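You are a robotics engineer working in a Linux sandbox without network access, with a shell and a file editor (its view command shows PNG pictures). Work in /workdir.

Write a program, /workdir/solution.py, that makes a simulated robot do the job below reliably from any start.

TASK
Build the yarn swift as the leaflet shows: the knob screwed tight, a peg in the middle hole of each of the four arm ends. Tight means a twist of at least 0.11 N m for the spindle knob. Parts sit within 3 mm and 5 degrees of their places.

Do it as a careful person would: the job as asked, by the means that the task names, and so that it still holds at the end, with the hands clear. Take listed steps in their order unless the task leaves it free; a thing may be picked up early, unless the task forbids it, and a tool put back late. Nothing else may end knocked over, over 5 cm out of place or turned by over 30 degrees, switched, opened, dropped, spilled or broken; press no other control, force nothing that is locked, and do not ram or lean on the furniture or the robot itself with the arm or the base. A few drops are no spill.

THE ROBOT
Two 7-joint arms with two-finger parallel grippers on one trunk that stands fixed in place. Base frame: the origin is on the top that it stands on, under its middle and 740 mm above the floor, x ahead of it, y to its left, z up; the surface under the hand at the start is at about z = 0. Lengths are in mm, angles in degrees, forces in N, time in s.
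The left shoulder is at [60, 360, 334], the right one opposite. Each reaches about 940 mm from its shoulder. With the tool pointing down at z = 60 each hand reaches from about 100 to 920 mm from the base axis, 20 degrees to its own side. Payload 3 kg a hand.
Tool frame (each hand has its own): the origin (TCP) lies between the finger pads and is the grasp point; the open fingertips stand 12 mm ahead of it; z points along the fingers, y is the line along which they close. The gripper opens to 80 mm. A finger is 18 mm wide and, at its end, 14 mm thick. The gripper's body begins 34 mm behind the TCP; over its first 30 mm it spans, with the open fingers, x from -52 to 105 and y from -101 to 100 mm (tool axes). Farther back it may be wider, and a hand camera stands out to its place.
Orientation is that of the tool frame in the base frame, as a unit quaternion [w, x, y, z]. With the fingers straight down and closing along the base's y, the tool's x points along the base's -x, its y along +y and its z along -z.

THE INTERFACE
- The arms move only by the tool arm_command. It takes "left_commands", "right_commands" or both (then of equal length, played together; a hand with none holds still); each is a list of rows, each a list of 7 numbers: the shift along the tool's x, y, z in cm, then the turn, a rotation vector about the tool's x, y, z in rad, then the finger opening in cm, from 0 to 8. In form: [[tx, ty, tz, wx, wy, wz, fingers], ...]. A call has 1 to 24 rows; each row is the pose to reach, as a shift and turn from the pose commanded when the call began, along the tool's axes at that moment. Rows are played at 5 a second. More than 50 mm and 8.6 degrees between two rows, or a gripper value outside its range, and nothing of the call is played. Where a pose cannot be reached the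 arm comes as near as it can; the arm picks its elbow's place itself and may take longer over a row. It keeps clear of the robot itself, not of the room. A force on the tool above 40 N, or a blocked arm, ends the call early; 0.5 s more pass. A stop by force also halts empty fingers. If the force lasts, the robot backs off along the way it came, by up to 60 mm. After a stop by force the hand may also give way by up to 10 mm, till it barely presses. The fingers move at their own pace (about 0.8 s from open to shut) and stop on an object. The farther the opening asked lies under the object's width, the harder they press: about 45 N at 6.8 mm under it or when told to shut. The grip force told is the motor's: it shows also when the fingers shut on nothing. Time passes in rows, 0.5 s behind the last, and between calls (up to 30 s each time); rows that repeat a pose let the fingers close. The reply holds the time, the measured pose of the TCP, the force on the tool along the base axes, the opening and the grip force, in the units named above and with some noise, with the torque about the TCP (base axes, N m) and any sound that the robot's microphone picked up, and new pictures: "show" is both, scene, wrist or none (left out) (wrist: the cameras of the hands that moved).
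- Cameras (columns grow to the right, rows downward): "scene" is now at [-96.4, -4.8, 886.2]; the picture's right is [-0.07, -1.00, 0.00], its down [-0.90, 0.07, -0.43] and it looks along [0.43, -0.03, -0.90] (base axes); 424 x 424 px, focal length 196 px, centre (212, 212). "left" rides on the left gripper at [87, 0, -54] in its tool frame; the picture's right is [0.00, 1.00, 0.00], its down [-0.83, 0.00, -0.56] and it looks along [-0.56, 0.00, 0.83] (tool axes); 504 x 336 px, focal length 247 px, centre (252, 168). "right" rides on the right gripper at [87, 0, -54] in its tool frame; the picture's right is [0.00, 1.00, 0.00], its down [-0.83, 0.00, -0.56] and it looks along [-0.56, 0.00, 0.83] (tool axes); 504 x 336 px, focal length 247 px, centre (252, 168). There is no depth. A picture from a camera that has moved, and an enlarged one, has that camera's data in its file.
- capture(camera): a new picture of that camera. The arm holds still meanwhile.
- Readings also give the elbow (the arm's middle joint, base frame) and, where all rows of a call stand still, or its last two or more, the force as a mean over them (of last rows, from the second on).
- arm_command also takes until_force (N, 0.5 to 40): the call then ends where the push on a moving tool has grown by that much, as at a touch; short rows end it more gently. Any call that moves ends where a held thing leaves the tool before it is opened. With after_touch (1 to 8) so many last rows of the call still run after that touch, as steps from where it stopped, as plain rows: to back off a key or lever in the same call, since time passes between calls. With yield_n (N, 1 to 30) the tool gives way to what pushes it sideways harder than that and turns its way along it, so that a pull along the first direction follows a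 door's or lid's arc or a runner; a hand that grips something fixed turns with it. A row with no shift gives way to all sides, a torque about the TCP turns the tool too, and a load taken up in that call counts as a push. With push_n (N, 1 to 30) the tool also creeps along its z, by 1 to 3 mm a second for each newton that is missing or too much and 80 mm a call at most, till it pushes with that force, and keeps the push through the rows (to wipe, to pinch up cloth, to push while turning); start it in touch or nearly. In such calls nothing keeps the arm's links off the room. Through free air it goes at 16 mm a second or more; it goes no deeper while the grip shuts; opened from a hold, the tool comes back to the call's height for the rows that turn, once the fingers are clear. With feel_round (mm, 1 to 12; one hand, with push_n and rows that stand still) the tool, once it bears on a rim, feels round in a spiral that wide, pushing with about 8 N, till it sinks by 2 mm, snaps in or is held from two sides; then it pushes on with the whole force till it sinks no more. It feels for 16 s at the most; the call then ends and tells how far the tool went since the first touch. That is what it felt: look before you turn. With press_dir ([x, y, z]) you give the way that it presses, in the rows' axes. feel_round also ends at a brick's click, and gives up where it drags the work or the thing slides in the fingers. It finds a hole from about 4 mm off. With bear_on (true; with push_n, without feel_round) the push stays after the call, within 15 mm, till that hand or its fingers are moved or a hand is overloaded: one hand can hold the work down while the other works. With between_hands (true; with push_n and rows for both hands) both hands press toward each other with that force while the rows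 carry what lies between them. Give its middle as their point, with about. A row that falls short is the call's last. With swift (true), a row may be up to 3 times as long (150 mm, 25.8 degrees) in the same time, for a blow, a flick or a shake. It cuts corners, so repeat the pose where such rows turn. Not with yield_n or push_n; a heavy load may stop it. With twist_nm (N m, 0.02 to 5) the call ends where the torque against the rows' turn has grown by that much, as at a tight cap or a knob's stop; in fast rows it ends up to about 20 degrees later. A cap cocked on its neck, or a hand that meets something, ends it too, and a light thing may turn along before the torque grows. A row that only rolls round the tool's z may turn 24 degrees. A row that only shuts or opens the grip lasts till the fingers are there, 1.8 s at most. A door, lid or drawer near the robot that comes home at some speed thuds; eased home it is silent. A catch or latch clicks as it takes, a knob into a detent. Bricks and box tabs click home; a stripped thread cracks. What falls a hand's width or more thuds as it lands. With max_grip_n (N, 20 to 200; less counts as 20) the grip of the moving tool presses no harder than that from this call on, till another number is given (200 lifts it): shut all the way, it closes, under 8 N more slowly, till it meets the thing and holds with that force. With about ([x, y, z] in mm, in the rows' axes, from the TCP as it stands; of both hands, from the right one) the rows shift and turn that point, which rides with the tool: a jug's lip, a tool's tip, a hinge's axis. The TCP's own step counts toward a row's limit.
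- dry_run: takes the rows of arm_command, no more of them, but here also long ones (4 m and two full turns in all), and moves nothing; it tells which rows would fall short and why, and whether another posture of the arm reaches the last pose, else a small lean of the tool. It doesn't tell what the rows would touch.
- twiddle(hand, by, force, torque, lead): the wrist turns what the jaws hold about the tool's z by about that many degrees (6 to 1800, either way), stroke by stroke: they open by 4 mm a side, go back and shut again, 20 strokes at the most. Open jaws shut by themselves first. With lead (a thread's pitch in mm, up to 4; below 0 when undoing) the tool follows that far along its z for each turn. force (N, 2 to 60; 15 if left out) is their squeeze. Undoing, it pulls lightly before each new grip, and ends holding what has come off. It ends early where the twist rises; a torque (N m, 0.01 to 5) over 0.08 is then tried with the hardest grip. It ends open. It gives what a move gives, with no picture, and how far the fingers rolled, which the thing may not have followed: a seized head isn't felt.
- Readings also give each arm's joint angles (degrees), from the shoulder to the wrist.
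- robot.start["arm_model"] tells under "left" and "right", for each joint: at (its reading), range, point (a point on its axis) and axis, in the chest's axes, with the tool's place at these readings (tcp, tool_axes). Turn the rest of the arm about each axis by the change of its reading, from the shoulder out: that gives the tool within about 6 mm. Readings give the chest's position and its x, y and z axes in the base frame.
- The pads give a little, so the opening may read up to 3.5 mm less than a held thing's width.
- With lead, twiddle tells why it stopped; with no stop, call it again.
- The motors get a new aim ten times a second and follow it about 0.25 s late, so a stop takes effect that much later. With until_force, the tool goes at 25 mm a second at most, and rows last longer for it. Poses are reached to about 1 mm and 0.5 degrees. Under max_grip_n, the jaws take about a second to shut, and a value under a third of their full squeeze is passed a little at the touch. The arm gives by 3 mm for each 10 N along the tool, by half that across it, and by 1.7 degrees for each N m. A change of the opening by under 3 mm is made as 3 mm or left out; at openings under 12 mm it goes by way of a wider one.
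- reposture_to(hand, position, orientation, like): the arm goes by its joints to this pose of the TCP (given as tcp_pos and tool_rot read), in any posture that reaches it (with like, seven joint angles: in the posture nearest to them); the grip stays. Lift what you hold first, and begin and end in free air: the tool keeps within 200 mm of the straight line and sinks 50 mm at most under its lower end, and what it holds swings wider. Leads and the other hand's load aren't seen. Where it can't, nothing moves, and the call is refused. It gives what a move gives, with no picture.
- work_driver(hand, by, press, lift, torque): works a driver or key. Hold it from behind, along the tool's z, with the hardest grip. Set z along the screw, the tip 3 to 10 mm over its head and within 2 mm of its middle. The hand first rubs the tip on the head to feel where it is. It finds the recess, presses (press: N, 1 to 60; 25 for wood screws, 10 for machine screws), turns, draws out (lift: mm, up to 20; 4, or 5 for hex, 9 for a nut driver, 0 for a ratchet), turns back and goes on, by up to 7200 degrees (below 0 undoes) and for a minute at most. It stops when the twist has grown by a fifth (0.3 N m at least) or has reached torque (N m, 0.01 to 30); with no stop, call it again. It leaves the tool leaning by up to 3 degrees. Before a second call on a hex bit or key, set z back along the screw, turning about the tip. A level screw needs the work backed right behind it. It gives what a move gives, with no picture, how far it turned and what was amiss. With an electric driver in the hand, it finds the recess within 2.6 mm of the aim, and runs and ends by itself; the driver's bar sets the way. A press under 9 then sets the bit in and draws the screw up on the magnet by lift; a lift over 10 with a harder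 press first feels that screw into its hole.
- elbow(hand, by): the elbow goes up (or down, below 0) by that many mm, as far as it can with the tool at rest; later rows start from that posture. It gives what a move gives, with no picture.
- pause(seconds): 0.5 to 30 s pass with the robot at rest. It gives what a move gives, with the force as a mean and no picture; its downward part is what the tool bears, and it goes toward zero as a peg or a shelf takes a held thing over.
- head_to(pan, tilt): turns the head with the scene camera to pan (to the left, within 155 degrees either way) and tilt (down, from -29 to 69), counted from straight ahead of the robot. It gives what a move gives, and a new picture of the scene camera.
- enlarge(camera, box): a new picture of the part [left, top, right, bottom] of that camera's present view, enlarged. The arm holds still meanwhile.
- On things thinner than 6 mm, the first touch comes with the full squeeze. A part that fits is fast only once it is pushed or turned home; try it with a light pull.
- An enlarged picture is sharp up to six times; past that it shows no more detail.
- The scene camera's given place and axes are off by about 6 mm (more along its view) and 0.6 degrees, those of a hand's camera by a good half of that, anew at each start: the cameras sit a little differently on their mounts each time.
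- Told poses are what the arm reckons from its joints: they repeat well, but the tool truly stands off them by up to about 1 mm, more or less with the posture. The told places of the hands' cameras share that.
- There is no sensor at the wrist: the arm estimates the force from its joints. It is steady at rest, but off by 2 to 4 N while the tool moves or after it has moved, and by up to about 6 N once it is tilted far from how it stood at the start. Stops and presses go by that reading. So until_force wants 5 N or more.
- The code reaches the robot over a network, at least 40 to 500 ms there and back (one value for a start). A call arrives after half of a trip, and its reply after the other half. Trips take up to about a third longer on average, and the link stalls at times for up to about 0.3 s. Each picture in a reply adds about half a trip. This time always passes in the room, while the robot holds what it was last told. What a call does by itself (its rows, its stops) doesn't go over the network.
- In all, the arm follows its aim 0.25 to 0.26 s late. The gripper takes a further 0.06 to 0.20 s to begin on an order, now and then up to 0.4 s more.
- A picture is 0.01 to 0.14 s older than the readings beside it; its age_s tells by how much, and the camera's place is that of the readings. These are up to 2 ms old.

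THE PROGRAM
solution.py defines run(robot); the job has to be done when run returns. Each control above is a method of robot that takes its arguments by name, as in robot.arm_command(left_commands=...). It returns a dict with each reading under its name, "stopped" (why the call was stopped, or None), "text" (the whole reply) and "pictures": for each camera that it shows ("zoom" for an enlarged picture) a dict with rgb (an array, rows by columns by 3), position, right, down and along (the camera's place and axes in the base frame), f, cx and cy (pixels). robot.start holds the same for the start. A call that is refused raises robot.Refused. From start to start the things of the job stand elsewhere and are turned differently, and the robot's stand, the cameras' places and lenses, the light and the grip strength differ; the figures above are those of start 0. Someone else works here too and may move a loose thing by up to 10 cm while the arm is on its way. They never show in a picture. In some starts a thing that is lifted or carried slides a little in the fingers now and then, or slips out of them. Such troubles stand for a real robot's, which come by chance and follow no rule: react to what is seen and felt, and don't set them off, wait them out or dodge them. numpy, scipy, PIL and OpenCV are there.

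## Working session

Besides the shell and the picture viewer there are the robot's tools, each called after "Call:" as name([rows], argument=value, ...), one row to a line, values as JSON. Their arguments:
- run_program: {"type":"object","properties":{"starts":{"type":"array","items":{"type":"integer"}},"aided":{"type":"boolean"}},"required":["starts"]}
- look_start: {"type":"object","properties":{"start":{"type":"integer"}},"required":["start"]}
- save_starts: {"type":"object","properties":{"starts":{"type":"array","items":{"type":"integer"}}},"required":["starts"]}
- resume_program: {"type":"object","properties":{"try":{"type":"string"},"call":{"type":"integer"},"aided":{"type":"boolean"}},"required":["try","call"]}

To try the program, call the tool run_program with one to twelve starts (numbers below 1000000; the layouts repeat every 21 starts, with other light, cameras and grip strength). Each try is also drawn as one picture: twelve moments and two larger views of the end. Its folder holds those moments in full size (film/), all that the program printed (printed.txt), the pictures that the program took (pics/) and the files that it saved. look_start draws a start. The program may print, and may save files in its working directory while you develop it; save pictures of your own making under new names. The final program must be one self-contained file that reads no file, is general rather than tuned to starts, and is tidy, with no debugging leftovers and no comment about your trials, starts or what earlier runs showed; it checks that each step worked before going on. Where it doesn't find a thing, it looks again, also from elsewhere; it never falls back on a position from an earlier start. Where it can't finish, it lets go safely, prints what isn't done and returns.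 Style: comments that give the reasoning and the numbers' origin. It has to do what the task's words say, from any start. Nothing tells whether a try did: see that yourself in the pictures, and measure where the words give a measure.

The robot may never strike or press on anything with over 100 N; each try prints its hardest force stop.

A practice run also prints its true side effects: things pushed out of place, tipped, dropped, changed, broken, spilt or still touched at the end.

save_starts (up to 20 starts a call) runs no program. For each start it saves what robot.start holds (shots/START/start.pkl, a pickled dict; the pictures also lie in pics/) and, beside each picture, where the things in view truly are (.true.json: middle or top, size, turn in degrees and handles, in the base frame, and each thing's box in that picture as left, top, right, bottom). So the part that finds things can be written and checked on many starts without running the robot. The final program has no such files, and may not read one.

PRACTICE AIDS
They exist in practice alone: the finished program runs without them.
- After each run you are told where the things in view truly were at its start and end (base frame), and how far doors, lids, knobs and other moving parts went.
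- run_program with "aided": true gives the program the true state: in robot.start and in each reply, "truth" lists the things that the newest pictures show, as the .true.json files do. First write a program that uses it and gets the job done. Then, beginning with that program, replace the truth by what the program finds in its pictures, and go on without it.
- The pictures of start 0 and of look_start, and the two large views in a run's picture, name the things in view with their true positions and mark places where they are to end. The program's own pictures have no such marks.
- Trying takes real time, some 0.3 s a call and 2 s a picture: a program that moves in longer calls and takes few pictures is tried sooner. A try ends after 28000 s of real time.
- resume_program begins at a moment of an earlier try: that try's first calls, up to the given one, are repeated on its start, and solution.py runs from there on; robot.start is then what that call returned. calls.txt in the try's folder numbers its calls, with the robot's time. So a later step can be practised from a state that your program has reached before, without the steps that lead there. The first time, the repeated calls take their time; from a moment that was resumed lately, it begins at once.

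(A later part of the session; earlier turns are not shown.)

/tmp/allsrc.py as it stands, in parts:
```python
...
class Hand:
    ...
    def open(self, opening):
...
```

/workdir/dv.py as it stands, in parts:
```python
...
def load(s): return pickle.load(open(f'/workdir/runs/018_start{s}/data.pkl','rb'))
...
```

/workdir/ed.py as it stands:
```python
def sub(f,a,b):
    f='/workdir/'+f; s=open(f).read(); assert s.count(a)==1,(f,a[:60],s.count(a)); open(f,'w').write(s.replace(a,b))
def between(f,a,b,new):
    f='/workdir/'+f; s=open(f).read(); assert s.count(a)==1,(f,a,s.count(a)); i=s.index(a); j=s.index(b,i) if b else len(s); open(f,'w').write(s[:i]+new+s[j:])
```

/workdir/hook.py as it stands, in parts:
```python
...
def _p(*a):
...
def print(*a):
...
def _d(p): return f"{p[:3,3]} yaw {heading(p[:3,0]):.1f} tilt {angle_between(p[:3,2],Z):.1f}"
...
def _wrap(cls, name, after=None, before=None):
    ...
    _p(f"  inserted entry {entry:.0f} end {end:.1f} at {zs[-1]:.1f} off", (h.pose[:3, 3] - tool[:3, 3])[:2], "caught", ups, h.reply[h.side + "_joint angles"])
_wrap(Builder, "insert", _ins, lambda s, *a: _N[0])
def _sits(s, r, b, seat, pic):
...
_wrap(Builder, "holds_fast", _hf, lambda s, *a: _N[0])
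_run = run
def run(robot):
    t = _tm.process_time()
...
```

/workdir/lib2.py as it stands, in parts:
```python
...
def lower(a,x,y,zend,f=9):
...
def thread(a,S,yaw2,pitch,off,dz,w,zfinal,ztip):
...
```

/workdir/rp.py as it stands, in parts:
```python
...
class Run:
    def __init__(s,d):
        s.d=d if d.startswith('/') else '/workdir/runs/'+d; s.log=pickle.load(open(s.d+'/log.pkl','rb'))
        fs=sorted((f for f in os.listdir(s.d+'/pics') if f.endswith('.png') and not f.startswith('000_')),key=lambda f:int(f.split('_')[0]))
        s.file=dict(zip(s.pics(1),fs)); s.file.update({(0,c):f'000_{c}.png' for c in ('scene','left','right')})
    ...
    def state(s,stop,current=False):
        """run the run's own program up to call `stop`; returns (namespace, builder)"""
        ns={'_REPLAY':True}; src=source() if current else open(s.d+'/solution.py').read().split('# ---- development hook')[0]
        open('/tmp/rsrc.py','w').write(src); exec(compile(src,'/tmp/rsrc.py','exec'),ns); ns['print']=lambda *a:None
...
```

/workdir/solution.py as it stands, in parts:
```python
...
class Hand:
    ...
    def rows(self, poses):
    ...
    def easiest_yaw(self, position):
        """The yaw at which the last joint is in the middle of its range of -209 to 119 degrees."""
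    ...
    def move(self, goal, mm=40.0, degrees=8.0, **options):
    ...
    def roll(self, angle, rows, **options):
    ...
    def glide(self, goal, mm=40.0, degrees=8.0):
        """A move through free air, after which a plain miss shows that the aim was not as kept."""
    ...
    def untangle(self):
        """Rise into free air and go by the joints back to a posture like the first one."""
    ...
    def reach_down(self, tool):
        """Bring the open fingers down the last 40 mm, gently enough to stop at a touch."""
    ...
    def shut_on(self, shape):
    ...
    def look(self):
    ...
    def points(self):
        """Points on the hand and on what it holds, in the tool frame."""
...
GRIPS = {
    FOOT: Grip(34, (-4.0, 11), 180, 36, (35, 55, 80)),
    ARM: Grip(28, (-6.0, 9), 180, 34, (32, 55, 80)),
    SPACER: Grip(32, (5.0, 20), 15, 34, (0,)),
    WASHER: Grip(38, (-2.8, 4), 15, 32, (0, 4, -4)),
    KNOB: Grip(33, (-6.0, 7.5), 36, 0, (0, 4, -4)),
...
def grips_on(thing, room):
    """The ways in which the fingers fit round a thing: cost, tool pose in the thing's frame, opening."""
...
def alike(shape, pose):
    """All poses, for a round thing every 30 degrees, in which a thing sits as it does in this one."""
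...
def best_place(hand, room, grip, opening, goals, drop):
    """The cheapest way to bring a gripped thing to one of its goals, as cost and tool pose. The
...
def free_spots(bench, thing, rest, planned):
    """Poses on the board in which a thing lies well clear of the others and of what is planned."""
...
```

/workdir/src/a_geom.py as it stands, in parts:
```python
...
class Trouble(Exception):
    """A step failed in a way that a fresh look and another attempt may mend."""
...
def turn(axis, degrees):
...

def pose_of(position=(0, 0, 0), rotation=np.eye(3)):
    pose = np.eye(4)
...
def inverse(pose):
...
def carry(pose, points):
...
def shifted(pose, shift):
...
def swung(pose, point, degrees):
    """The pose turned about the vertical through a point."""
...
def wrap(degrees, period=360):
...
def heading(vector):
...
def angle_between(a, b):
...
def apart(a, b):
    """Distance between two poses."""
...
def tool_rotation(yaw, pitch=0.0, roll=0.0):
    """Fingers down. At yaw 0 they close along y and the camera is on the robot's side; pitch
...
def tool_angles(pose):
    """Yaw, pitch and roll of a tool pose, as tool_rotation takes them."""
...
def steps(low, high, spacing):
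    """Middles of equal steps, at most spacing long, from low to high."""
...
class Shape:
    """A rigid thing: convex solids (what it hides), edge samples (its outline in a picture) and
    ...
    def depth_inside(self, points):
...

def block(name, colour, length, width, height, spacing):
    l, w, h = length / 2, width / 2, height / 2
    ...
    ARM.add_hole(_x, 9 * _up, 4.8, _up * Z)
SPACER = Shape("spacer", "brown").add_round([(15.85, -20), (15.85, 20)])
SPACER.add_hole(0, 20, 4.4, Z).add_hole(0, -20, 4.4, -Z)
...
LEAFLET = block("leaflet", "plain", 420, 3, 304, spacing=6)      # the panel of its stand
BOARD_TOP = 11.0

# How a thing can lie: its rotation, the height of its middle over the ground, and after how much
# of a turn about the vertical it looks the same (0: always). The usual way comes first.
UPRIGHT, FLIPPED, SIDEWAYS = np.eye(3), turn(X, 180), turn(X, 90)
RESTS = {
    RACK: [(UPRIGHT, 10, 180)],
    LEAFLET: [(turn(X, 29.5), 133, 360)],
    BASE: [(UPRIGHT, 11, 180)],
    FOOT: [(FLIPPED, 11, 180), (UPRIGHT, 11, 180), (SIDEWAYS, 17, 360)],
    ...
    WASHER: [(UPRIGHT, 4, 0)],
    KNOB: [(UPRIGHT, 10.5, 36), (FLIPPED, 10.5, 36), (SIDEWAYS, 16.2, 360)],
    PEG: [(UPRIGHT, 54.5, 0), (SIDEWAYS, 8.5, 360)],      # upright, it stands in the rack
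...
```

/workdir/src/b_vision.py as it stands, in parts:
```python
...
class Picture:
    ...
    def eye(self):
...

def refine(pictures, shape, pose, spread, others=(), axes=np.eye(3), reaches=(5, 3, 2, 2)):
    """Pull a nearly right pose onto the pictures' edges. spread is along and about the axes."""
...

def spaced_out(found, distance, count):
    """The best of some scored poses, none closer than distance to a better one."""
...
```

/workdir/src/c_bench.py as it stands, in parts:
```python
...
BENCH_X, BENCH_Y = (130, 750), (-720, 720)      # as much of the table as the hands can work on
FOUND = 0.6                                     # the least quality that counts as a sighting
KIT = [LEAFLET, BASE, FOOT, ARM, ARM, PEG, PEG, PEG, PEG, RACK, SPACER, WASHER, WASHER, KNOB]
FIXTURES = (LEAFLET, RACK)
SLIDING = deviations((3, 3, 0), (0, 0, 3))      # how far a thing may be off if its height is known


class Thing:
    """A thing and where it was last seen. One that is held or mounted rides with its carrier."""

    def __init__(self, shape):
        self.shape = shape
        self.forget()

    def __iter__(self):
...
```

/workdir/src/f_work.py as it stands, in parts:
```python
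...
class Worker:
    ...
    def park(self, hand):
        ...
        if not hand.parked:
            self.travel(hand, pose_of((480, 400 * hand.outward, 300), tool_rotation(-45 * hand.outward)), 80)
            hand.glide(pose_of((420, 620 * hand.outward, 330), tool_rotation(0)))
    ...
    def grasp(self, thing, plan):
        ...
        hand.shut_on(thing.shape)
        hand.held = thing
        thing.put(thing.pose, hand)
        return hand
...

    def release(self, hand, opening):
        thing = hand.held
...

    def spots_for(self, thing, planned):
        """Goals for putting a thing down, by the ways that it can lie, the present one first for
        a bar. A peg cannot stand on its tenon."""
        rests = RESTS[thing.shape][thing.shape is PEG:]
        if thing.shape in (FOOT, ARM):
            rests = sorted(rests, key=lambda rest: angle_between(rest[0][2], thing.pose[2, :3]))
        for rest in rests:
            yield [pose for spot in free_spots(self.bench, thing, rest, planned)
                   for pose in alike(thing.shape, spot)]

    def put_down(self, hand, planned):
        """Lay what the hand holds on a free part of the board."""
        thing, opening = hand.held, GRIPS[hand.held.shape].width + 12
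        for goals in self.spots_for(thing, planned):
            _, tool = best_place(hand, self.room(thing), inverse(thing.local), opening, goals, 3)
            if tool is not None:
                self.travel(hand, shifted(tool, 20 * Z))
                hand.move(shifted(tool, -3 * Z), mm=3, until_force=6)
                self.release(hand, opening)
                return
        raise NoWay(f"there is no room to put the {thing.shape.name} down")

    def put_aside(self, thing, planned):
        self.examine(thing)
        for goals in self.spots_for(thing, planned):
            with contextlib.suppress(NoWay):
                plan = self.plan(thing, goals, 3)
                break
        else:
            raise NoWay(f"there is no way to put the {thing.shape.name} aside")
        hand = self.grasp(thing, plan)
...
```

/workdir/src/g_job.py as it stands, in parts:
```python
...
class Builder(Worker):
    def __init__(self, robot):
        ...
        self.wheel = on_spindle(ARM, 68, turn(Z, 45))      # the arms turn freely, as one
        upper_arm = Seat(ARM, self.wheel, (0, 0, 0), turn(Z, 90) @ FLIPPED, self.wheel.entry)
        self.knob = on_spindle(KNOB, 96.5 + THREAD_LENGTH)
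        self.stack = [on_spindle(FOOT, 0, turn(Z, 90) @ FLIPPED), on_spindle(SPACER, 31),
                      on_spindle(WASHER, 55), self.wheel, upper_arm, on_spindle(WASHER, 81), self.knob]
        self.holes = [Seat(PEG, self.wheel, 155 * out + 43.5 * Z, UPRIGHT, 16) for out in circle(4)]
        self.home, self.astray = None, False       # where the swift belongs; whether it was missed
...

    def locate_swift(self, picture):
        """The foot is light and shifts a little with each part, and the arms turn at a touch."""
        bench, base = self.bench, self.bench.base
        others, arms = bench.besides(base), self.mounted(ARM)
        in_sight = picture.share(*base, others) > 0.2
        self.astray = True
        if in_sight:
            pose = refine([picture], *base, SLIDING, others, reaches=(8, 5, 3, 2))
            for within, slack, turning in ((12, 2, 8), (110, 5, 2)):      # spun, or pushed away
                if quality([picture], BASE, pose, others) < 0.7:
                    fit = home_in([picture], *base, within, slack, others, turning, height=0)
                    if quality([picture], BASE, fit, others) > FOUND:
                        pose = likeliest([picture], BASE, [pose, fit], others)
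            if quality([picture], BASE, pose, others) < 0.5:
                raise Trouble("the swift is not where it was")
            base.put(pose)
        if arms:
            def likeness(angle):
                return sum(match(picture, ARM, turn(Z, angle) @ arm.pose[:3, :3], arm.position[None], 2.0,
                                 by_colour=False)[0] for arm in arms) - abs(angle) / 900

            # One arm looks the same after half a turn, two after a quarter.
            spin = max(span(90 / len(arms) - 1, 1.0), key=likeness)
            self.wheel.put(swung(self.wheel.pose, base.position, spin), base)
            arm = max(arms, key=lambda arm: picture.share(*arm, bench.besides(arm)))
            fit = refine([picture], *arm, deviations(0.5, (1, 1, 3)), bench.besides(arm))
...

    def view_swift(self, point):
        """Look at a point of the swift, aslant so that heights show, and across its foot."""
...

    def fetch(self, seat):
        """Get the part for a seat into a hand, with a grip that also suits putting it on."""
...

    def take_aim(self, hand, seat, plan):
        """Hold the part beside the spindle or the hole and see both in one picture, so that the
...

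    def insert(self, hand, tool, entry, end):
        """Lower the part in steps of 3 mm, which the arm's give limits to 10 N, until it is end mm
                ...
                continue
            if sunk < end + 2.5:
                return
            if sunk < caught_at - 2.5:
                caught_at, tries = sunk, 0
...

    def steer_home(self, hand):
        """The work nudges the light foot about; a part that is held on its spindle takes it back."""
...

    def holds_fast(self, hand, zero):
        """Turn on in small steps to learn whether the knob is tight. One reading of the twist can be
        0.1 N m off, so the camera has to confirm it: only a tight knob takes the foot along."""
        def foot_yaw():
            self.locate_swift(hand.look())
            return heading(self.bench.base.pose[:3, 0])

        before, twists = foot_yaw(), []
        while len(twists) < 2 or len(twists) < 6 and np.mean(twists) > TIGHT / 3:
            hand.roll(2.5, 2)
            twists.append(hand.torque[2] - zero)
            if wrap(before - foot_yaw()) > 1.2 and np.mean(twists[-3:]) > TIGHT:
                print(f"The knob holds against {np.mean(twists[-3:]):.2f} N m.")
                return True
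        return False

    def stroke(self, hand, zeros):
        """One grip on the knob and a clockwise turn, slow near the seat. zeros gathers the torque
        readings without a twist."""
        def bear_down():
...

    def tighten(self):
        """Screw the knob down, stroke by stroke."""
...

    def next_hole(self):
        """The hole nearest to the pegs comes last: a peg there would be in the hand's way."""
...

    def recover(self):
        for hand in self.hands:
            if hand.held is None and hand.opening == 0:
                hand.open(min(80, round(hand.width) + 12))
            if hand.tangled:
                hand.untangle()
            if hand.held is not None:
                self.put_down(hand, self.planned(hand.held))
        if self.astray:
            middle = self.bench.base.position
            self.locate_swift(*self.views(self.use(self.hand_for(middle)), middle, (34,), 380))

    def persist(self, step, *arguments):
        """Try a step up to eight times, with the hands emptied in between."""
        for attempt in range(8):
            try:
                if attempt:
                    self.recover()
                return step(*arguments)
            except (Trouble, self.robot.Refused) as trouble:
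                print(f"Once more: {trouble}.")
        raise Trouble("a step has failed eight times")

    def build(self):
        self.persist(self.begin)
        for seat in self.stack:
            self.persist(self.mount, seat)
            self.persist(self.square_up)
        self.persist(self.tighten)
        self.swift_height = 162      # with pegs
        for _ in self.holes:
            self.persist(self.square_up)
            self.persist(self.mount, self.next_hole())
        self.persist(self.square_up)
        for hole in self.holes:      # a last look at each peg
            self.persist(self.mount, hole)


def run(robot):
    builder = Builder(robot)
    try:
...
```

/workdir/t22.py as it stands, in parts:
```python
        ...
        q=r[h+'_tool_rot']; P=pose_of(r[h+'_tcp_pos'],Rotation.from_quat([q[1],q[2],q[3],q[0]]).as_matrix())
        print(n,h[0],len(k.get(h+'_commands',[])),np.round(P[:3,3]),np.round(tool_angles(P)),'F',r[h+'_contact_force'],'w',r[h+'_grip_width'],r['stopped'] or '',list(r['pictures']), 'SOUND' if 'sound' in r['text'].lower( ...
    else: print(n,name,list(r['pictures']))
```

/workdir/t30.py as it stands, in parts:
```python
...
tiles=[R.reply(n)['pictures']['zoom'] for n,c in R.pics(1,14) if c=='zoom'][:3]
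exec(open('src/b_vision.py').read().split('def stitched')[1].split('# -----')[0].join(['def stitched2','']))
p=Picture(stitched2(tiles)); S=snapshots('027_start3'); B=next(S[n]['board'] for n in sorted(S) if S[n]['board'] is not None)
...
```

```bash
cd /workdir; cat > t35.py <<'E'
import glob,re,sys
for f in sorted(sum((glob.glob(f'runs/{p}*/trace.txt') for p in sys.argv[2:]),[])):
    cur=None
    for l in open(f):
        if 'examine' in l: cur=l.split('examine ')[1].split(' [')[0]; conf=[]
        if cur!=sys.argv[1]: continue
        if 'confirm' in l: conf.append(l.split('confirm ')[1].strip())
        if 'plan' in l: side=l.split('plan ')[1][0]; pitch=l.split('place')[1].strip(' []\n').split()[4]
        if 'in hand' in l: ih=l.split('in hand ')[1].strip()
        if ' aim' in l: aim=l.split('aim ')[1].strip()
        if 'inserted' in l: print(f[5:16],side,pitch,re.sub(' +',' ',ih),'|',re.sub(' +',' ',l.split(' at ')[1].rsplit(' [',1)[0]))
        if 'does not go' in l: print(f[5:16],side,pitch,ih,aim,'FAIL')
E
python3 t35.py peg 028 027; sed -n '/^\[7[5-9][0-9]\]/p' runs/028_start3/trace.txt | cut -c1-170
```

```text
027_start4/ r 0. [ 2.9 0.3 -3.3] [ 0.1 -0.8 0. ] s 0.78 | -0.6 off [0.1 0.1] caught []
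027_start4/ l 18. [-1.2 -0.4 -0.2] [0.1 0.6 0. ] s 0.86 | -0.2 off [-0.5 -0. ] caught []
027_start4/ l 18. [ 0.6 -0.3 0.4] [0.2 0.4 0.1] s 0.86 | -0.5 off [ 0.6 -0.8] caught []
027_start4/ l 18. [ 1.5 0.2 -0.9] [-0.1 -0.3 -0. ] s 0.78 | 0.5 off [-0.1 -0.2] caught []
027_start5/ r -0. [-1.4 -0.2 -0.6] [ 0.1 -0.3 0.1] s 0.77 | 0.4 off [-0.2 -0.5] caught []
027_start5/ l 18. [ 1.2 0.2 -0.8] [-0. -0. 0.] s 0.85 | 0.6 off [ 0.6 -0.4] caught []
027_start5/ l 18. [ 0.7 -0.1 0.2] [-0. 0.2 0. ] s 0.83 | -0.0 off [ 0.1 -0.1] caught ['19']
027_start5/ l 18. [ 1. -0.4 -0.1] [0.2 0.3 0.1] s 0.78 | -0.5 off [-0.1 -0.3] caught []
027_start7/ r -0. [-0.6 0.4 0. ] [-0.2 2.2 -0. ] s 0.74 | -0.5 off [ 0.3 -0.2] caught ['19']
027_start7/ l 18. [0.1 0.1 0.5] [ 0. 0.6 -0. ] s 0.84 | -0.9 off [-0. -0.6] caught []
027_start7/ l 18. [-0.6 0.5 0.8] [-0.3 0.9 -0.1] s 0.82 | -0.4 off [ 0. -0.9] caught []
027_start7/ l 18. [ 0.8 -0.2 -0.7] [-0.1 -0.2 -0.1] s 0.72 | 0.4 off [0.4 0.5] caught []
027_start8/ r -0. [-0.1 -0.7 -1.1] [-0.1 0.7 -0. ] s 0.74 | -0.1 off [ 0.9 -0.1] caught []
027_start8/ l 18. [ 1.3 0.1 -1. ] [0.2 0.1 0. ] s 0.82 | -0.7 off [ 0.7 -0.2] caught []
027_start8/ l 18. [ 0.9 -0.4 -0.3] [0.1 0.2 0. ] s 0.84 | -0.8 off [ 0.1 -0.4] caught []
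027_start8/ l 18. [ 1.7 0.3 -1.3] [ 0.1 -0.5 0. ] s 0.77 | -0.3 off [0.1 0.2] caught []
027_start9/ r 0. [ 1.3 -0.1 0.4] [ 0.1 -2.9 0. ] s 0.84 | 0.5 off [-0. 0.2] caught []
027_start9/ l 18. [-0.5 -0. 0.2] [0.2 0.6 0.1] s 0.79 | 0.1 off [ 0.3 -0.7] caught []
027_start9/ l 18. [-0.5 -0.4 -0.2] [0.1 0.5 0.1] s 0.77 | 0.4 off [ 0.5 -0.3] caught []
027_start9/ l 18. [ 1.9 -0.6 -0.7] [ 0. -0.1 0. ] s 0.65 | -0.4 off [0.2 0.2] caught []
028_start23 r 0. [ 1.3 -0.3 -1.8] [-0. 1. -0.] s 0.82 | -0.4 off [-0. 0.7] caught []
028_start23 l 16. [ 1.7 -0. -1. ] [-0.2 -0.2 -0. ] s 0.86 | -0.7 off [ 0.2 -0. ] caught []
028_start23 l 16. [ 1. -0.2 -0.4] [0. 0.1 0. ] s 0.85 | -0.9 off [-0.1 0.7] caught []
028_start23 l 16. [ 1.8 -0.5 -0.7] [-0. -0.2 -0. ] s 0.69 | -0.4 off [ 0.1 -0.1] caught []
028_start25 r 0. [ 0.5 -0.1 -2.8] [-0.1 4.1 0. ] s 0.76 | 0.1 off [0.1 0.4] caught []
028_start25 l 16. [ 0.5 -0. -0.5] [0.1 0.1 0. ] s 0.76 | -1.4 off [0.2 0.1] caught []
028_start25 l 16. [ 0.4 0.1 -0.3] [-0.2 0.3 -0. ] s 0.85 | -0.3 off [0.1 0.3] caught []
028_start25 l 16. [ 1.2 0.2 -0.6] [-0.2 -0. -0.1] s 0.68 | 0.1 off [ 0.3 -0.4] caught []
028_start26 r 0. [ 0. 0.1 -2.7] [-0.1 -0.6 0.1] s 0.76 | 0.2 off [0.6 0.5] caught []
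028_start26 l 16. [-0.1 -0.2 -0.7] [-0.2 -0.1 -0.1] s 0.77 | 0.4 off [ 0.7 -0.5] caught []
028_start26 l 16. [ 0.2 -1. -0.1] [-0. 0.3 -0. ] s 0.82 | -0.5 off [0.5 0.1] caught []
028_start26 l 16. [ 1. -0.6 -0.2] [ 0. -0.4 0. ] s 0.68 | -0.7 off [-0.1 -0.3] caught []
028_start3/ r 0. [ 3.6 -0.3 -3.2] [ 0.3 -2.9 0. ] s 0.78 | 0.1 off [0.8 0.1] caught []
028_start3/ l 16. [ 1.6 0.1 -0.4] [0.6 0.3 0.2] s 0.84 | -0.8 off [ 0.1 -0.5] caught []
028_start3/ l 16. [ 0.7 -0.1 -0.4] [0.2 0.3 0.1] s 0.85 | 0.7 off [ 0. -0.5] caught []
028_start3/ l 16. [ 2.3  0.4 -1.2] [-0.  -0.1  0. ] s 0.74 [-0.1 -0.2 -0. ] FAIL
028_start6/ r 0. [ 3. -0.2 -2.9] [ 0.1 -0.6 0. ] s 0.81 | -0.1 off [ 0.3 -0.6] caught []
028_start6/ l 16. [-0.9 0.5 -0.9] [-0.2 0. -0.1] s 0.88 | -0.6 off [ 0.5 -0.2] caught []
028_start6/ l 16. [-0.1 -0.5 0. ] [-0.2 0.4 -0. ] s 0.83 | -0.3 off [-0.3 0.3] caught []
028_start6/ l 16. [ 2. -0.5 -1.6] [ 0.1 -0.7 0. ] s 0.81 | -0.9 off [0.1 0.1] caught []
028_start8/ r 0. [ 2.4 0.4 -2.7] [-0.1 -1.9 0.1] s 0.76 | 0.2 off [ 0.7 -0.8] caught []
028_start8/ l 16. [ 1. 0.2 -1. ] [-0.2 0.1 -0.1] s 0.81 | -0.7 off [-0.3 0.2] caught []
028_start8/ l 16. [ 1.1 -0.5 -0.5] [0. 0.2 0. ] s 0.83 | 0.1 off [ 0.6 -0.2] caught []
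028_start8/ l 16. [ 1.5 0. -0.8] [-0.1 -0.2 -0. ] s 0.73 | -1.0 off [0.4 0.5] caught []
[751]   in hand [ 0.7 -0.1 -0.4] [0.2 0.3 0.1] s 0.85
[752]   aim [0.1 0.1 0. ]
[761]   inserted entry 16 end 0.0 at 0.7 off [ 0.  -0.5] caught [] [21.7, 29.0, 7.7, 104.0, -24.6, 52.1, -65.2]
[765]   swift [520.2 -13.9  22. ] yaw 84.4 tilt 0.0 q 0.79 wheel 46.1
[765]   sits peg True [ 0.2 -0.  -0.9] tilt 1.7 q 0.83
[769] examine peg [414.9 344.3  65.5] yaw 0.2 tilt 0.0 moved [ 0.  -0.2 -0. ] lost []
[770]   plan left cost 2.4 open 27 pick [414.9 344.3  94.    0.2  16.    0. ] place [419.6 104.  162.  -49.5  16.    0. ]
[773]   confirm [ 0.3 -0.1  0. ]
[776]   confirm [0.8 0.  0. ]
[777]   grasped 15.1 [4.4, 4.6, -2.0, 153.2, 1.2, 38.3, 1.5]
[781]   in hand [ 2.3  0.4 -1.2] [-0.  -0.1  0. ] s 0.74
[782]   aim [-0.1 -0.2 -0. ]
```

```bash
cd /workdir; python3 - <<'E'
from ed import *
sub('rp.py',"        fs=sorted((f for f in os.listdir(s.d+'/pics')","        os.makedirs(s.d+'/pics',exist_ok=True)\n        fs=sorted((f for f in os.listdir(s.d+'/pics')")
sub('t22.py',"np.round(P[:3,3]),np.round(tool_angles(P)),","np.round(P[:3,3],1),np.round(tool_angles(P),1),r[h+'_torque'][2],")
E
python3 t22.py 028_start3 783 815 | awk 'NR<8||NR%4==0'; sed -n '/^\[6[0-3][0-9]\]/p' runs/028_start3/trace.txt | cut -c1-110; python3 t22.py 028_start3 608 626
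```

```text
783 l 1 [420.1 103.6 182. ] [-49.3  16.5  -0. ] 0.01 F [0.8, 0.3, -0.4] w 15.1  [] 
784 l 1 [420.4 102.  180.4] [-49.3  16.2  -0.1] -0.14 F [1.0, -0.9, 0.4] w 15.1  [] 
785 l 1 [420.3 102.1 180.3] [-49.3  16.2  -0.1] -0.14 F [1.0, -0.8, 0.3] w 15.1  [] 
786 l 3 [420.3 101.2 177.2] [-49.3  16.2  -0.1] 0.12 F [1.4, 1.4, 2.4] w 15.1  [] 
787 l 2 [420.3 101.  173.4] [-49.3  16.4  -0.1] 0.17 F [1.8, 1.4, 2.7] w 15.1  [] 
788 l 3 [420.3 101.1 170.5] [-49.3  16.4  -0.1] 0.11 F [1.5, 2.2, 2.9] w 15.1  [] 
789 l 2 [420.4 101.3 168.5] [-49.3  16.4  -0.1] 0.06 F [0.8, 1.9, 4.8] w 15.1  [] 
790 l 2 [420.7 100.9 167.5] [-49.3  16.4  -0.1] 0.0 F [0.6, 2.0, 6.6] w 15.1  [] 
794 l 2 [420.6 102.  166.7] [-48.8  16.   -0.2] 0.12 F [0.8, 3.0, 9.1] w 15.1  [] 
798 l 2 [421.1 101.1 166.6] [-48.8  16.1  -0.2] 0.1 F [1.7, 2.5, 6.6] w 15.1  [] 
802 l 2 [420.9 101.3 166.6] [-48.8  16.1  -0.2] -0.16 F [0.1, 3.4, 7.8] w 15.1  [] 
806 l 2 [421.1 101.2 166.4] [-48.7  16.1  -0.3] 0.03 F [0.0, 2.0, 7.8] w 15.1  [] 
810 l 2 [421.1 101.9 166.4] [-48.8  16.1  -0.2] 0.04 F [1.3, 1.3, 8.4] w 15.1  [] 
814 l 2 [421.1 101.2 166.1] [-48.8  16.   -0.2] 0.1 F [1.3, 1.7, 10.0] w 15.1  [] 
[600]   swift [514.9 -19.1  22. ] yaw 90.9 tilt 0.0 q 0.87 wheel 45.5
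[602]   swift [514.9 -19.1  22. ] yaw 90.9 tilt 0.0 q 0.85 wheel 45.5
[604]   swift [514.9 -19.1  22. ] yaw 90.9 tilt 0.0 q 0.81 wheel 45.4
[606]   swift [514.9 -19.1  22. ] yaw 90.9 tilt 0.0 q 0.70 wheel 45.5
[608]   swift [514.9 -19.1  22. ] yaw 90.9 tilt 0.0 q 0.45 wheel 45.4
[608]   holds False at 2087 [-0.04, 0.15, 0.22, 0.22, 0.22, 0.11]
[611]   swift [514.9 -19.1  22. ] yaw 90.9 tilt 0.0 q 0.00 wheel 45.0
[617]   swift [518.5 -18.1  22. ] yaw 86.2 tilt 0.0 q 0.95 wheel 45.5
[619]   swift [519.1 -18.4  22. ] yaw 84.7 tilt 0.0 q 0.93 wheel 46.6
[619] The knob holds against 0.35 N m.
[619]   holds True at 2173 [0.35]
[622]   swift [520.2 -13.4  22. ] yaw 84.2 tilt 0.0 q 0.95 wheel 46.3
[625]   swift [520.1 -13.5  22. ] yaw 84.2 tilt 0.0 q 0.90 wheel 46.2
[625]   sits knob True [0.2 0.3 0. ] tilt 0.3 q 0.91
[632] examine peg [414.9 170.3  65.5] yaw 0.0 tilt 0.0 moved [ 0.  -1.9  0. ] lost []
[636]   plan right cost 1.7 open 27 pick [414.9 170.3  92.   75.    0.   -0. ] place [ 620.5 -131.5  160.    5
[639]   confirm [0.3 0.7 0. ]
608 l 1 [516.  -21.3 126.2] [-87.2  -0.7  -0.4] 0.08 F [-4.6, 1.7, 18.2] w 32.2  ['left'] 
609 l 1 [515.8 -19.9 126.1] [-87.5  -0.7  -0.3] -0.01 F [-1.2, 0.4, 1.6] w 32.2  [] 
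610 l 2 [516.  -19.7 126.1] [-88.1  -0.5  -0.3] 0.01 F [0.6, 2.6, 1.4] w 46.2  [] 
611 l 1 [515.8 -19.8 126.1] [-88.1  -0.5  -0.3] 0.01 F [0.6, 2.7, 1.4] w 46.2  ['left'] 
612 l 10 [514.5 -19.1 127.1] [-15.7   0.   -0. ] -0.04 F [1.4, 2.6, 0.4] w 46.2  [] 
613 l 2 [515.  -19.  127.2] [-15.7  -0.    0.1] 0.05 F [-0.3, 1.3, 1.8] w 31.9  [] 
614 l 3 [515.5 -19.1 127.2] [-15.9  -0.2   0.1] 0.03 F [-4.8, 5.8, 19.2] w 31.9  [] 
615 l 20 [517.1 -18.1 126.5] [-22.3  -0.5   0.1] -0.04 F [0.6, 1.8, 2.5] w 31.9 stopped in row 3 (left hand): the torque grew by the amount asked; the commanded pose is now the measured one [] 
616 l 3 [517.9 -18.4 126.6] [-22.4  -0.9   0.2] 0.03 F [-2.1, 5.5, 17.5] w 31.9  [] 
617 l 1 [518.  -18.4 126.6] [-22.1  -0.9   0.2] 0.02 F [-2.4, 5.4, 17.5] w 31.9  ['left'] 
618 l 2 [518.6 -18.5 126.5] [-23.9  -0.9   0.3] 0.34 F [-1.9, 4.8, 17.0] w 31.9  [] 
619 l 1 [518.6 -18.5 126.5] [-24.   -0.9   0.3] 0.33 F [-1.7, 4.9, 16.8] w 31.9  ['left'] 
620 l 1 [517.1 -18.4 126.3] [-24.5  -0.7   0.2] -0.08 F [3.9, 1.3, 0.9] w 31.9  [] 
621 l 2 [517.1 -18.3 126.2] [-24.5  -0.7   0.2] -0.01 F [0.7, 1.8, 1.7] w 45.9  [] 
622 l 1 [517.1 -18.4 126.2] [-24.5  -0.7   0.2] -0.01 F [1.0, 1.8, 1.6] w 45.9  ['left'] 
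623 l 7 [516.8 -17.6 255.3] [-24.5  -0.7   0.2] 0.0 F [1.0, 1.7, 2.6] w 45.9  [] 
624 l 2 [485.8  10.9 254.6] [-35.7  -0.4   0. ] 0.05 F [2.5, 0.5, 1.6] w 79.8  [] 
625 l 1 [486.2  10.8 254.6] [-35.6  -0.3   0. ] 0.05 F [2.8, 1.0, 1.3] w 79.8  ['left'] 
```

```bash
cd /workdir; cat > t36.py <<'E'
import glob,re,sys,pickle
import numpy as np
for f in sorted(sum((glob.glob(f'runs/{p}*/trace.txt') for p in sys.argv[1:]),[])):
    L=open(f).read().split('\n'); log=pickle.load(open(f.replace('trace.txt','log.pkl'),'rb'))
    for i,l in enumerate(L):
        if 'holds True' in l:
            n=int(l[1:l.index(']')]); h='left' if 'left_commands' in log[n][1] else 'right'
            sw=lambda ls:[re.sub(' +',' ',x.split('swift')[1]).replace(' 22. ]',']').replace(' tilt 0.0','') for x in ls if ' swift [' in x]
            print(f[5:16],h[0],'tcp',log[n][2][h+'_tcp_pos'][:2],log[n+1][2][h+'_tcp_pos'][:2],'|',sw(L[:i])[-1],'|',' |'.join(sw(L[i:])[:2]))
E
python3 t36.py 026 027 028; python3 t22.py 028_start25 506 527
```

```text
028_start23 l tcp [517.6, -20.8] [516.8, -20.7] |  [517.4 -20.4] yaw 88.0 q 0.89 wheel 46.0 |  [517.4 -20.4] yaw 88.0 q 0.71 wheel 46.0 | [517. -21.1] yaw 87.4 q 0.88 wheel 46.6
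028_start25 l tcp [517.8, -19.6] [516.5, -19.6] |  [518.8 -20.1] yaw 84.6 q 0.95 wheel 45.6 |  [519.8 -15.] yaw 84.2 q 0.95 wheel 45.2 | [519.6 -15.] yaw 84.1 q 0.87 wheel 45.4
028_start26 l tcp [517.1, -20.2] [516.0, -20.0] |  [516.9 -20.8] yaw 84.0 q 0.86 wheel 47.2 |  [515.6 -21.] yaw 83.3 q 0.87 wheel 47.5 | [515.8 -21.1] yaw 83.6 q 0.87 wheel 47.3
028_start3/ l tcp [518.6, -18.5] [517.1, -18.4] |  [519.1 -18.4] yaw 84.7 q 0.93 wheel 46.6 |  [520.2 -13.4] yaw 84.2 q 0.95 wheel 46.3 | [520.1 -13.5] yaw 84.2 q 0.90 wheel 46.2
028_start6/ l tcp [517.7, -21.1] [516.9, -20.5] |  [517.1 -20.7] yaw 88.9 q 0.89 wheel 46.6 |  [516.2 -20.] yaw 88.6 q 0.88 wheel 46.8 | [516.4 -20.5] yaw 88.5 q 0.94 wheel 46.6
028_start8/ l tcp [517.8, 30.3] [516.9, 30.1] |  [517.5 30.7] yaw 87.8 q 0.95 wheel 46.7 |  [517.5 30.7] yaw 87.8 q 0.69 wheel 46.5 | [516.3 30.1] yaw 87.0 q 0.92 wheel 47.3
506 l 1 [516.3 -22.9 126.7] [-110.9   -0.3   -0.5] 0.33 F [-4.3, -1.0, 16.8] w 33.0  ['left'] 
507 l 1 [516.1 -20.5 126.8] [-111.2   -0.2   -0.4] -0.02 F [0.6, -1.0, 0.9] w 33.0  [] 
508 l 2 [516.1 -20.5 126.7] [-111.3   -0.2   -0.4] -0.05 F [0.1, 0.2, 0.4] w 45.9  [] 
509 l 1 [516.2 -20.5 126.8] [-111.3   -0.2   -0.4] -0.06 F [0.1, 0.2, 0.3] w 45.9  ['left'] 
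510 l 14 [515.3 -19.9 127.9] [-3.1 -0.1 -0.1] 0.02 F [1.3, 0.1, -0.6] w 45.9  [] 
511 l 2 [515.3 -19.8 127.8] [-3.2 -0.1 -0.1] 0.03 F [1.8, 0.1, -0.3] w 33.0  [] 
512 l 3 [516.1 -19.9 127.6] [-3.2 -0.5 -0.1] 0.03 F [-1.5, 3.9, 17.0] w 33.0  [] 
513 l 20 [515.8 -20.1 126.9] [-7.  -0.3 -0. ] -0.01 F [-1.2, 0.6, 1.0] w 32.7 stopped in row 3 (left hand): the torque grew by the amount asked; the commanded pose is now the measured one [] 
514 l 3 [516.6 -20.  127. ] [-7.  -0.6 -0.1] -0.11 F [-5.5, 5.3, 17.7] w 32.3  [] 
515 l 1 [516.6 -20.  127. ] [-7.  -0.7 -0.2] -0.1 F [-5.4, 5.2, 17.6] w 32.3  ['left'] 
516 l 2 [517.9 -20.  127.2] [-8.9 -0.7  0.1] 0.26 F [-3.5, 3.9, 17.6] w 32.3  [] 
517 l 1 [517.9 -20.  127.1] [-8.9 -0.7  0.1] 0.23 F [-3.4, 3.7, 17.5] w 32.3  ['left'] 
518 l 2 [517.9 -19.9 127.2] [-11.4  -0.6   0.1] 0.27 F [-1.9, 3.0, 17.4] w 32.0  [] 
519 l 1 [518.  -19.9 127.2] [-11.5  -0.6   0.1] 0.23 F [-2.0, 3.1, 17.6] w 32.0  ['left'] 
520 l 2 [517.4 -19.7 127.2] [-13.4  -0.7   0. ] 0.42 F [-2.3, 4.2, 17.9] w 32.0  [] 
521 l 1 [517.4 -19.7 127.2] [-13.4  -0.7   0. ] 0.36 F [-2.1, 4.2, 17.9] w 32.0  ['left'] 
522 l 2 [517.9 -19.6 127.1] [-16.1  -0.9  -0. ] 0.46 F [-0.5, 3.3, 16.4] w 32.0  [] 
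523 l 1 [517.8 -19.6 127.1] [-16.2  -0.9  -0. ] 0.4 F [-0.5, 3.4, 16.5] w 32.0  ['left'] 
524 l 1 [516.5 -19.6 127. ] [-16.7  -0.6   0. ] 0.16 F [2.8, -0.5, 0.6] w 32.0  [] 
525 l 2 [515.7 -19.4 126.7] [-17.2  -0.6   0. ] 0.07 F [0.8, -0.1, 0.6] w 45.9  [] 
526 l 1 [515.7 -19.6 126.8] [-17.2  -0.6   0. ] 0.06 F [0.8, -0.1, 0.5] w 45.9  ['left'] 
```

```bash
cd /workdir; cp -r src /tmp/src_028; python3 - <<'E'
from ed import *
sub('src/a_geom.py','''def block(name,''','''def crossed(lower, upper):
    """Two bars in their half-lap joint, as one thing."""
    def turned(rows, vectors):
        head = rows[:, :3 * vectors].reshape(-1, 3) @ CROSSWISE.T
        return np.hstack([head.reshape(len(rows), -1), rows[:, 3 * vectors:]])

    both = Shape(lower.name, lower.colour)
    both.edges = np.vstack([lower.edges, turned(upper.edges, 4)])
    both.skin = np.vstack([lower.skin, turned(upper.skin, 2)])
    both.solids = lower.solids + [turned(planes, 1) for planes in upper.solids]
    return both


def block(name,''')
sub('src/a_geom.py','''UPRIGHT, FLIPPED, SIDEWAYS = np.eye(3), turn(X, 180), turn(X, 90)
RESTS''','''RESTS''')
sub('src/a_geom.py','''def pose_of(''','''UPRIGHT, FLIPPED, SIDEWAYS = np.eye(3), turn(X, 180), turn(X, 90)
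CROSSWISE = turn(Z, 90) @ FLIPPED      # the upper bar of a joint, against the lower one


def pose_of(''')
sub('src/a_geom.py','''SPACER = Shape(''','''BOTH_FEET, BOTH_ARMS = crossed(BASE, FOOT), crossed(ARM, ARM)
SPACER = Shape(''')
sub('src/a_geom.py','(FLIPPED, 10.5, 36), (SIDEWAYS, 16.2, 360)]','(SIDEWAYS, 16.2, 360), (FLIPPED, 10.5, 36)]')

sub('src/b_vision.py','''def spaced_out(''','''def follow(picture, shape, pose, others, period, within):
    """Fit a thing that may have spun, and been pushed by up to within mm; None if it isn't seen.
    After period degrees it looks the same."""
    def spun(yaw):
        return refine([picture], shape, swung(pose, pose[:3, 3], yaw), SLIDING, others, reaches=(8, 5, 3, 2))

    def score(fit):
        return quality([picture], shape, fit, others)

    def best_of(fits):
        return likeliest([picture], shape, [best] + [fit for fit in fits if score(fit) > FOUND], others)

    best = spun(0)
    if score(best) < 0.75:
        best = best_of(map(spun, steps(-period / 2, period / 2, 4)))
    for reach, slack in ((12, 2), (110, 5)):
        if score(best) < 0.75 and reach <= within:
            best = best_of([home_in([picture], shape, best, reach, slack, others, turning=2.4, height=0)])
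    return best if score(best) > 0.5 else None


def spaced_out(''')
sub('src/c_bench.py','''FOUND = 0.6                                     # the least quality that counts as a sighting
''','')
sub('src/c_bench.py','''SLIDING = deviations((3, 3, 0), (0, 0, 3))      # how far a thing may be off if its height is known
''','')
sub('src/b_vision.py','''def refine(''','''SLIDING = deviations((3, 3, 0), (0, 0, 3))      # how far a thing may be off if its height is known
FOUND = 0.6                                     # the least quality that counts as a sighting


def refine(''')

between('src/g_job.py','    def locate_swift(','    def view_swift(','''    def locate_swift(self, picture):
        """The swift is light and shifts a little with each part, and its arms turn at a touch.
        Once they are on, they tell where it stands; the feet are often hidden then."""
        bench, base = self.bench, self.bench.base
        feet, arms = [base] + self.mounted(FOOT), self.mounted(ARM)
        self.astray = True
        if arms:
            wheel = follow(picture, (ARM, BOTH_ARMS)[len(arms) - 1], self.wheel.pose, bench.besides(*arms),
                           180 / len(arms), 110)
            if wheel is None:
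                raise Trouble("the swift is not where it was")
            base.put(shifted(base.pose, wheel[:3, 3] - self.wheel.position))
            self.wheel.put(wheel, base)
        shape, others = (BASE, BOTH_FEET)[len(feet) - 1], bench.besides(*feet)
        if picture.share(shape, base.pose, others) > 0.15:
            pose = follow(picture, shape, base.pose, others, 180 / len(feet), 0 if arms else 110)
            if pose is None and not arms:
                raise Trouble("the swift is not where it was")
            if pose is not None:
                base.put(pose)
            if arms:
                self.wheel.put(pose_of(self.wheel.position, wheel[:3, :3]), base)
        self.astray = False

''')
sub('src/g_job.py',"turn(Z, 90) @ FLIPPED, self.wheel.entry","CROSSWISE, self.wheel.entry")
sub('src/g_job.py',"on_spindle(FOOT, 0, turn(Z, 90) @ FLIPPED)","on_spindle(FOOT, 0, CROSSWISE)")

between('src/g_job.py','    def holds_fast(','    def stroke(','''    def holds_fast(self, hand, zero):
        """Turn on in small steps to learn whether the knob is tight. One reading of the twist can be
        0.1 N m off, so either four must agree on twice the twist, or the camera has to confirm it:
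        only a tight knob takes the swift along."""
        def yaw():
            self.locate_swift(hand.look())
            return heading(self.wheel.pose[:3, 0])

        before, twists = yaw(), []
        while len(twists) < 2 or len(twists) < 10 and np.mean(twists[-4:]) > TIGHT / 2:
            hand.roll(2.5, 2)
            twists.append(hand.torque[2] - zero)
            twist, spun = np.mean(twists[-4:]), wrap(before - yaw())
            if twist > TIGHT and spun > 1.2 or twist > 2 * TIGHT and len(twists) >= 4:
                print(f"The knob holds against {twist:.2f} N m.")
                return True
        return False

''')
between('src/g_job.py','    def tighten(','    def next_hole(','''    def knob_grip(self, hand):
        """The pads on flats of the ten-sided head, at a height that suits the whole thread, and the
        wrist wound back by half a stroke."""
        flat, axis = heading(self.knob.part.pose[:3, 0]), self.bench.base.position
        yaw = flat + 36 * round((hand.easiest_yaw(axis) + 72 - flat) / 36)
        return pose_of(axis + 105.5 * Z, tool_rotation(yaw))

    def reach_knob(self):
        hand = self.use(self.hand_for(self.knob.position))
        self.travel(hand, shifted(self.knob_grip(hand), 45 * Z), 46)
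        self.locate_swift(hand.look())
        hand.reach_down(self.knob_grip(hand))
        return hand

    def tighten(self):
        """Screw the knob down, stroke by stroke."""
        self.mount(self.knob)
        hand, zeros = self.reach_knob(), []
        while not self.tight and self.screwed < FULL_THREAD + 1080:
            hand.glide(self.knob_grip(hand))
            self.stroke(hand, zeros)
            self.locate_swift(hand.look())
        if not (self.tight and self.filled(self.knob)):
            self.screwed, self.tight = self.screwed - 360, False
            raise Trouble("the knob does not come tight")

    def bring_home(self):
        """Tightening turns and shifts the swift a little. It is taken back by its knob, lifted just
        enough to bear its weight, so that no twist comes on the thread."""
        base = self.bench.base
        for _ in range(3):
            off, spun = apart(base.pose, self.home), angle_between(base.pose[:3, 0], self.home[:3, 0])
            if off < 1.8 and spun < 3 or off > 15:      # farther off, someone has put it there
                return
            hand = self.reach_knob()
            hand.shut_on(KNOB)
            goal = self.home @ inverse(base.pose) @ hand.aim
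            for pose in (shifted(hand.aim, 3 * Z), shifted(goal, 3 * Z), goal):
                hand.move(pose, mm=1, degrees=1)
            hand.open(46)
            base.put(self.home)
            self.view_swift(self.knob.position)

''')
between('src/g_job.py','    def recover(',None,'''    def recover(self):
        for hand in self.hands:
            self.empty(hand)
        if self.astray:
            middle = self.bench.base.position
            self.locate_swift(*self.views(self.use(self.hand_for(middle)), middle, (34,), 380))

    def empty(self, hand):
        if hand.held is None and hand.opening == 0:
            hand.open(min(80, round(hand.width) + 12))
        if hand.tangled:
            hand.untangle()
        if hand.held is not None:
            self.put_down(hand, self.planned(hand.held))

    def persist(self, step, *arguments):
        """Try a step up to eight times, with the hands emptied in between."""
        for attempt in range(8):
            try:
                if attempt:
                    self.recover()
                return step(*arguments)
            except (Trouble, self.robot.Refused) as trouble:
                print(f"Once more: {trouble}.")
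        raise Trouble("a step has failed eight times")

    def build(self):
        self.persist(self.begin)
        for seat in self.stack:
            self.persist(self.mount, seat)
            self.persist(self.square_up)
        self.persist(self.tighten)
        self.persist(self.bring_home)
        self.swift_height = 162      # with pegs
        for _ in self.holes:
            self.persist(self.square_up)
            self.persist(self.mount, self.next_hole())
        self.persist(self.square_up)
        for hole in self.holes:      # a last look at each peg
            self.persist(self.mount, hole)

    def withdraw(self):
        """Both hands let go and move clear, whatever went wrong before."""
        for hand, step in itertools.product(self.hands, (self.empty, self.empty, self.park)):
            with contextlib.suppress(Trouble, self.robot.Refused):
                step(hand)

    def undone(self):
        jobs = [f"the {seat.shape.name} is not on the spindle" for seat in self.stack if seat.part is None]
        jobs += ["the knob is not tight"] * (not self.tight)
        return jobs + ["an arm end has no peg" for hole in self.holes if hole.part is None]


def run(robot):
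    builder = Builder(robot)
    try:
        builder.build()
    except Trouble as trouble:
        print(f"Stopped: {trouble}.")
    builder.withdraw()
    print(f"Not done: {'; '.join(builder.undone())}." if builder.undone() else "The swift is built.")
''')

# insert moves to the Worker
s=open('src/g_job.py').read(); i=s.index('    def insert('); j=s.index('    def steer_home(')
ins=s[i:j]; open('src/g_job.py','w').write(s[:i]+s[j:])
ins=ins.replace('''            if sunk < end + 2.5:
                return
''','''            if sunk < end + 2.5 or hand.held.shape is PEG and sunk < entry / 2:
                return      # a peg that is half in drops home when it is let go
''')
sub('src/f_work.py','    def release(',ins+'    def release(')
between('src/f_work.py','    def spots_for(','    def put_aside(','''    def spots_for(self, thing, planned):
        """Goals for putting a thing down, by the ways that it can lie, the present one first for
        a bar. A peg stands upright only in the hole that it came from."""
        rests = RESTS[thing.shape][thing.shape is PEG:]
        if thing.shape is PEG and thing.carrier and is_round(PEG, thing.source):
            yield alike(PEG, thing.source)
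        if thing.shape in (FOOT, ARM):
            rests = sorted(rests, key=lambda rest: angle_between(rest[0][2], thing.pose[2, :3]))
        if thing.carrier:      # if need be, just as it is held
            rests = rests + [(thing.pose[:3, :3], -min(thing.shape.skin[:, :3] @ thing.pose[2, :3]), 0)]
        for rest in rests:
            yield [pose for spot in free_spots(self.bench, thing, rest, planned)
                   for pose in alike(thing.shape, spot)]

    def put_down(self, hand, planned):
        """Lay what the hand holds on a free part of the board."""
        thing, opening = hand.held, GRIPS[hand.held.shape].width + 12
        for goals in self.spots_for(thing, planned):
            _, tool = best_place(hand, self.room(thing), inverse(thing.local), opening, goals, 3)
            if tool is not None:
                self.travel(hand, shifted(tool, 30 * Z))
                if thing.shape is PEG and apart(tool @ thing.local, thing.source) < 1:
                    self.insert(hand, tool, TENON, 0)
                else:
                    hand.move(shifted(tool, -3 * Z), mm=3, until_force=6)
                self.release(hand, opening)
                return
        raise NoWay(f"there is no room to put the {thing.shape.name} down")

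''')
sub('src/f_work.py','''        hand.held = thing
''','''        hand.held, thing.source = thing, thing.pose
''')
sub('src/c_bench.py','''        self.shape = shape
        self.forget()
''','''        self.shape, self.source = shape, None      # where a hand has last taken it from
        self.forget()
''')
sub('src/a_geom.py','BOARD_TOP = 11.0\n','BOARD_TOP, TENON = 11.0, 16.0      # the tenon is the thin end of a peg\n')
sub('src/g_job.py','UPRIGHT, 16) for out','UPRIGHT, TENON) for out')
# park must not open a hand that still holds something
sub('src/f_work.py','''tool_rotation(-45 * hand.outward)), 80)''','''tool_rotation(-45 * hand.outward)))''')
between('src/g_job.py','    def fetch(','    def take_aim(','''    def make_room(self, part):
        """A part that cannot be taken to its seat as it lies is moved to a free place, where it can
        be gripped afresh. If it is hemmed in, the swift's arms or its neighbour have to give way."""
        arms, out = self.mounted(ARM), part.position - self.bench.base.position
        if arms and np.linalg.norm(out) < 260:
            gap = 180 / len(arms)
            angle = wrap(heading(out) + gap / 2 - heading(self.wheel.pose[:3, 0]), gap)
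            if abs(angle) > 10:
                self.view_swift(self.wheel.position)
                self.swing(arms[-1], angle)
                self.view_swift(self.wheel.position)
                return
        if not any(grips_on(part, self.room(part))):
            part = min((thing for thing in self.bench.loose(*GRIPS) if thing is not part),
                       key=lambda thing: -part.shape.depth_inside(
                           carry(inverse(part.pose) @ thing.pose, thing.shape.skin[:, :3])).max(),
                       default=part)
        self.put_aside(part, self.planned(part))

    def fetch(self, seat):
        """Get the part for a seat into a hand, with a grip that also suits putting it on."""
        part = self.choose(seat)
        if seat.shape in (FOOT, ARM):
            self.clear_way(seat, part)
        self.examine(part)
        try:
            plan = self.plan(part, alike(*seat), seat.drop)
        except NoWay:
            self.make_room(part)
            raise
        return self.grasp(part, plan), plan

''')
sub('hook.py','_wrap(Builder, "insert"','_wrap(Worker, "insert"')
sub('hook.py','''_run = run
''','''_wrap(Builder, "bring_home", lambda s, r, b: _p("home", _d(b), "->", _d(s.bench.base.pose), "of", _d(s.home)), lambda s: s.bench.base.pose)
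_DROPS = {}
exec(open("/workdir/drops.py").read()) if False else None
#DROPS#
_aim = Builder.take_aim
def _drop(s, hand, seat, plan):
    todo = _DROPS.get(round(s.robot.start["left_tcp_pos"][0], 1), [])
    for item in todo:
        if item[0] == seat.shape.name:
            todo.remove(item)
            goal = shifted(hand.aim, (plan.place[:3, 3] - hand.aim[:3, 3]) * [item[1], item[1], 0] + item[2] * Z)
            s.travel(hand, shifted(goal, Z * max(0, s.room(hand.held).lift(carry(goal, hand.points()), 10))))
            if len(item) > 3:
                raise Trouble("forced put-down")
            thing = hand.held
            hand.open(plan.opening + 10); thing.forget()
            raise Trouble(f"forced drop of the {thing.shape.name}")
    return _aim(s, hand, seat, plan)
Builder.take_aim = _drop
_run = run
''')
sub('hook.py','exec(open("/workdir/drops.py").read()) if False else None\n','')
E
cat > build.sh <<'E'
#!/bin/bash
# ./build.sh final | ./build.sh ["{start: [(name, share of the way, lift)...]}"]
cd /workdir
if [ "$1" = final ]; then cat src/*.py > solution.py; else cat src/*.py hook.py > solution.py
python3 - "$1" <<'P'
import sys,glob,pickle
d=eval(sys.argv[1] or '{}'); out={}
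for s,v in d.items():
    f=sorted(glob.glob(f'/workdir/runs/*_start{s}/log.pkl'))
    st=pickle.load(open(f[-1],'rb'))[0][2] if f else pickle.load(open(f'/workdir/shots/{s}/start.pkl','rb'))
    out[round(float(st['left_tcp_pos'][0]),1)]=v
s=open('solution.py').read().replace('#DROPS#',f'_DROPS = {out!r}'); open('solution.py','w').write(s); print(out)
P
fi
python3 -c "import ast;ast.parse(open('solution.py').read())" && wc -l solution.py
E
grep -n "swing(" src/*.py; grep -l slipped runs/*/trace.txt; grep -h -B3 slipped runs/*/trace.txt | grep slipped
```

```text
src/g_job.py:118:                self.swing(arms[-1], angle)
src/g_job.py:245:    def swing(self, bar, angle):
src/g_job.py:268:            self.swing(self.mounted(ARM)[-1], error())
runs/027_start6/trace.txt
runs/028_start3/trace.txt
[429] Once more: the washer slipped out of the fingers.
[211] Once more: the washer slipped out of the fingers.
[381] Once more: the washer slipped out of the fingers.
```

```bash
cd /workdir; ./build.sh "{28:[('peg',0.1,50)],3:[('knob',0.2,90),('peg',0.5,90,1)],0:[('spacer',0.2,70),('peg',0.7,100)]}"
```

```text
{530.9: [('peg', 0.1, 50)], 445.1: [('knob', 0.2, 90), ('peg', 0.5, 90, 1)], 522.9: [('spacer', 0.2, 70), ('peg', 0.7, 100)]}
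2154 solution.py
```

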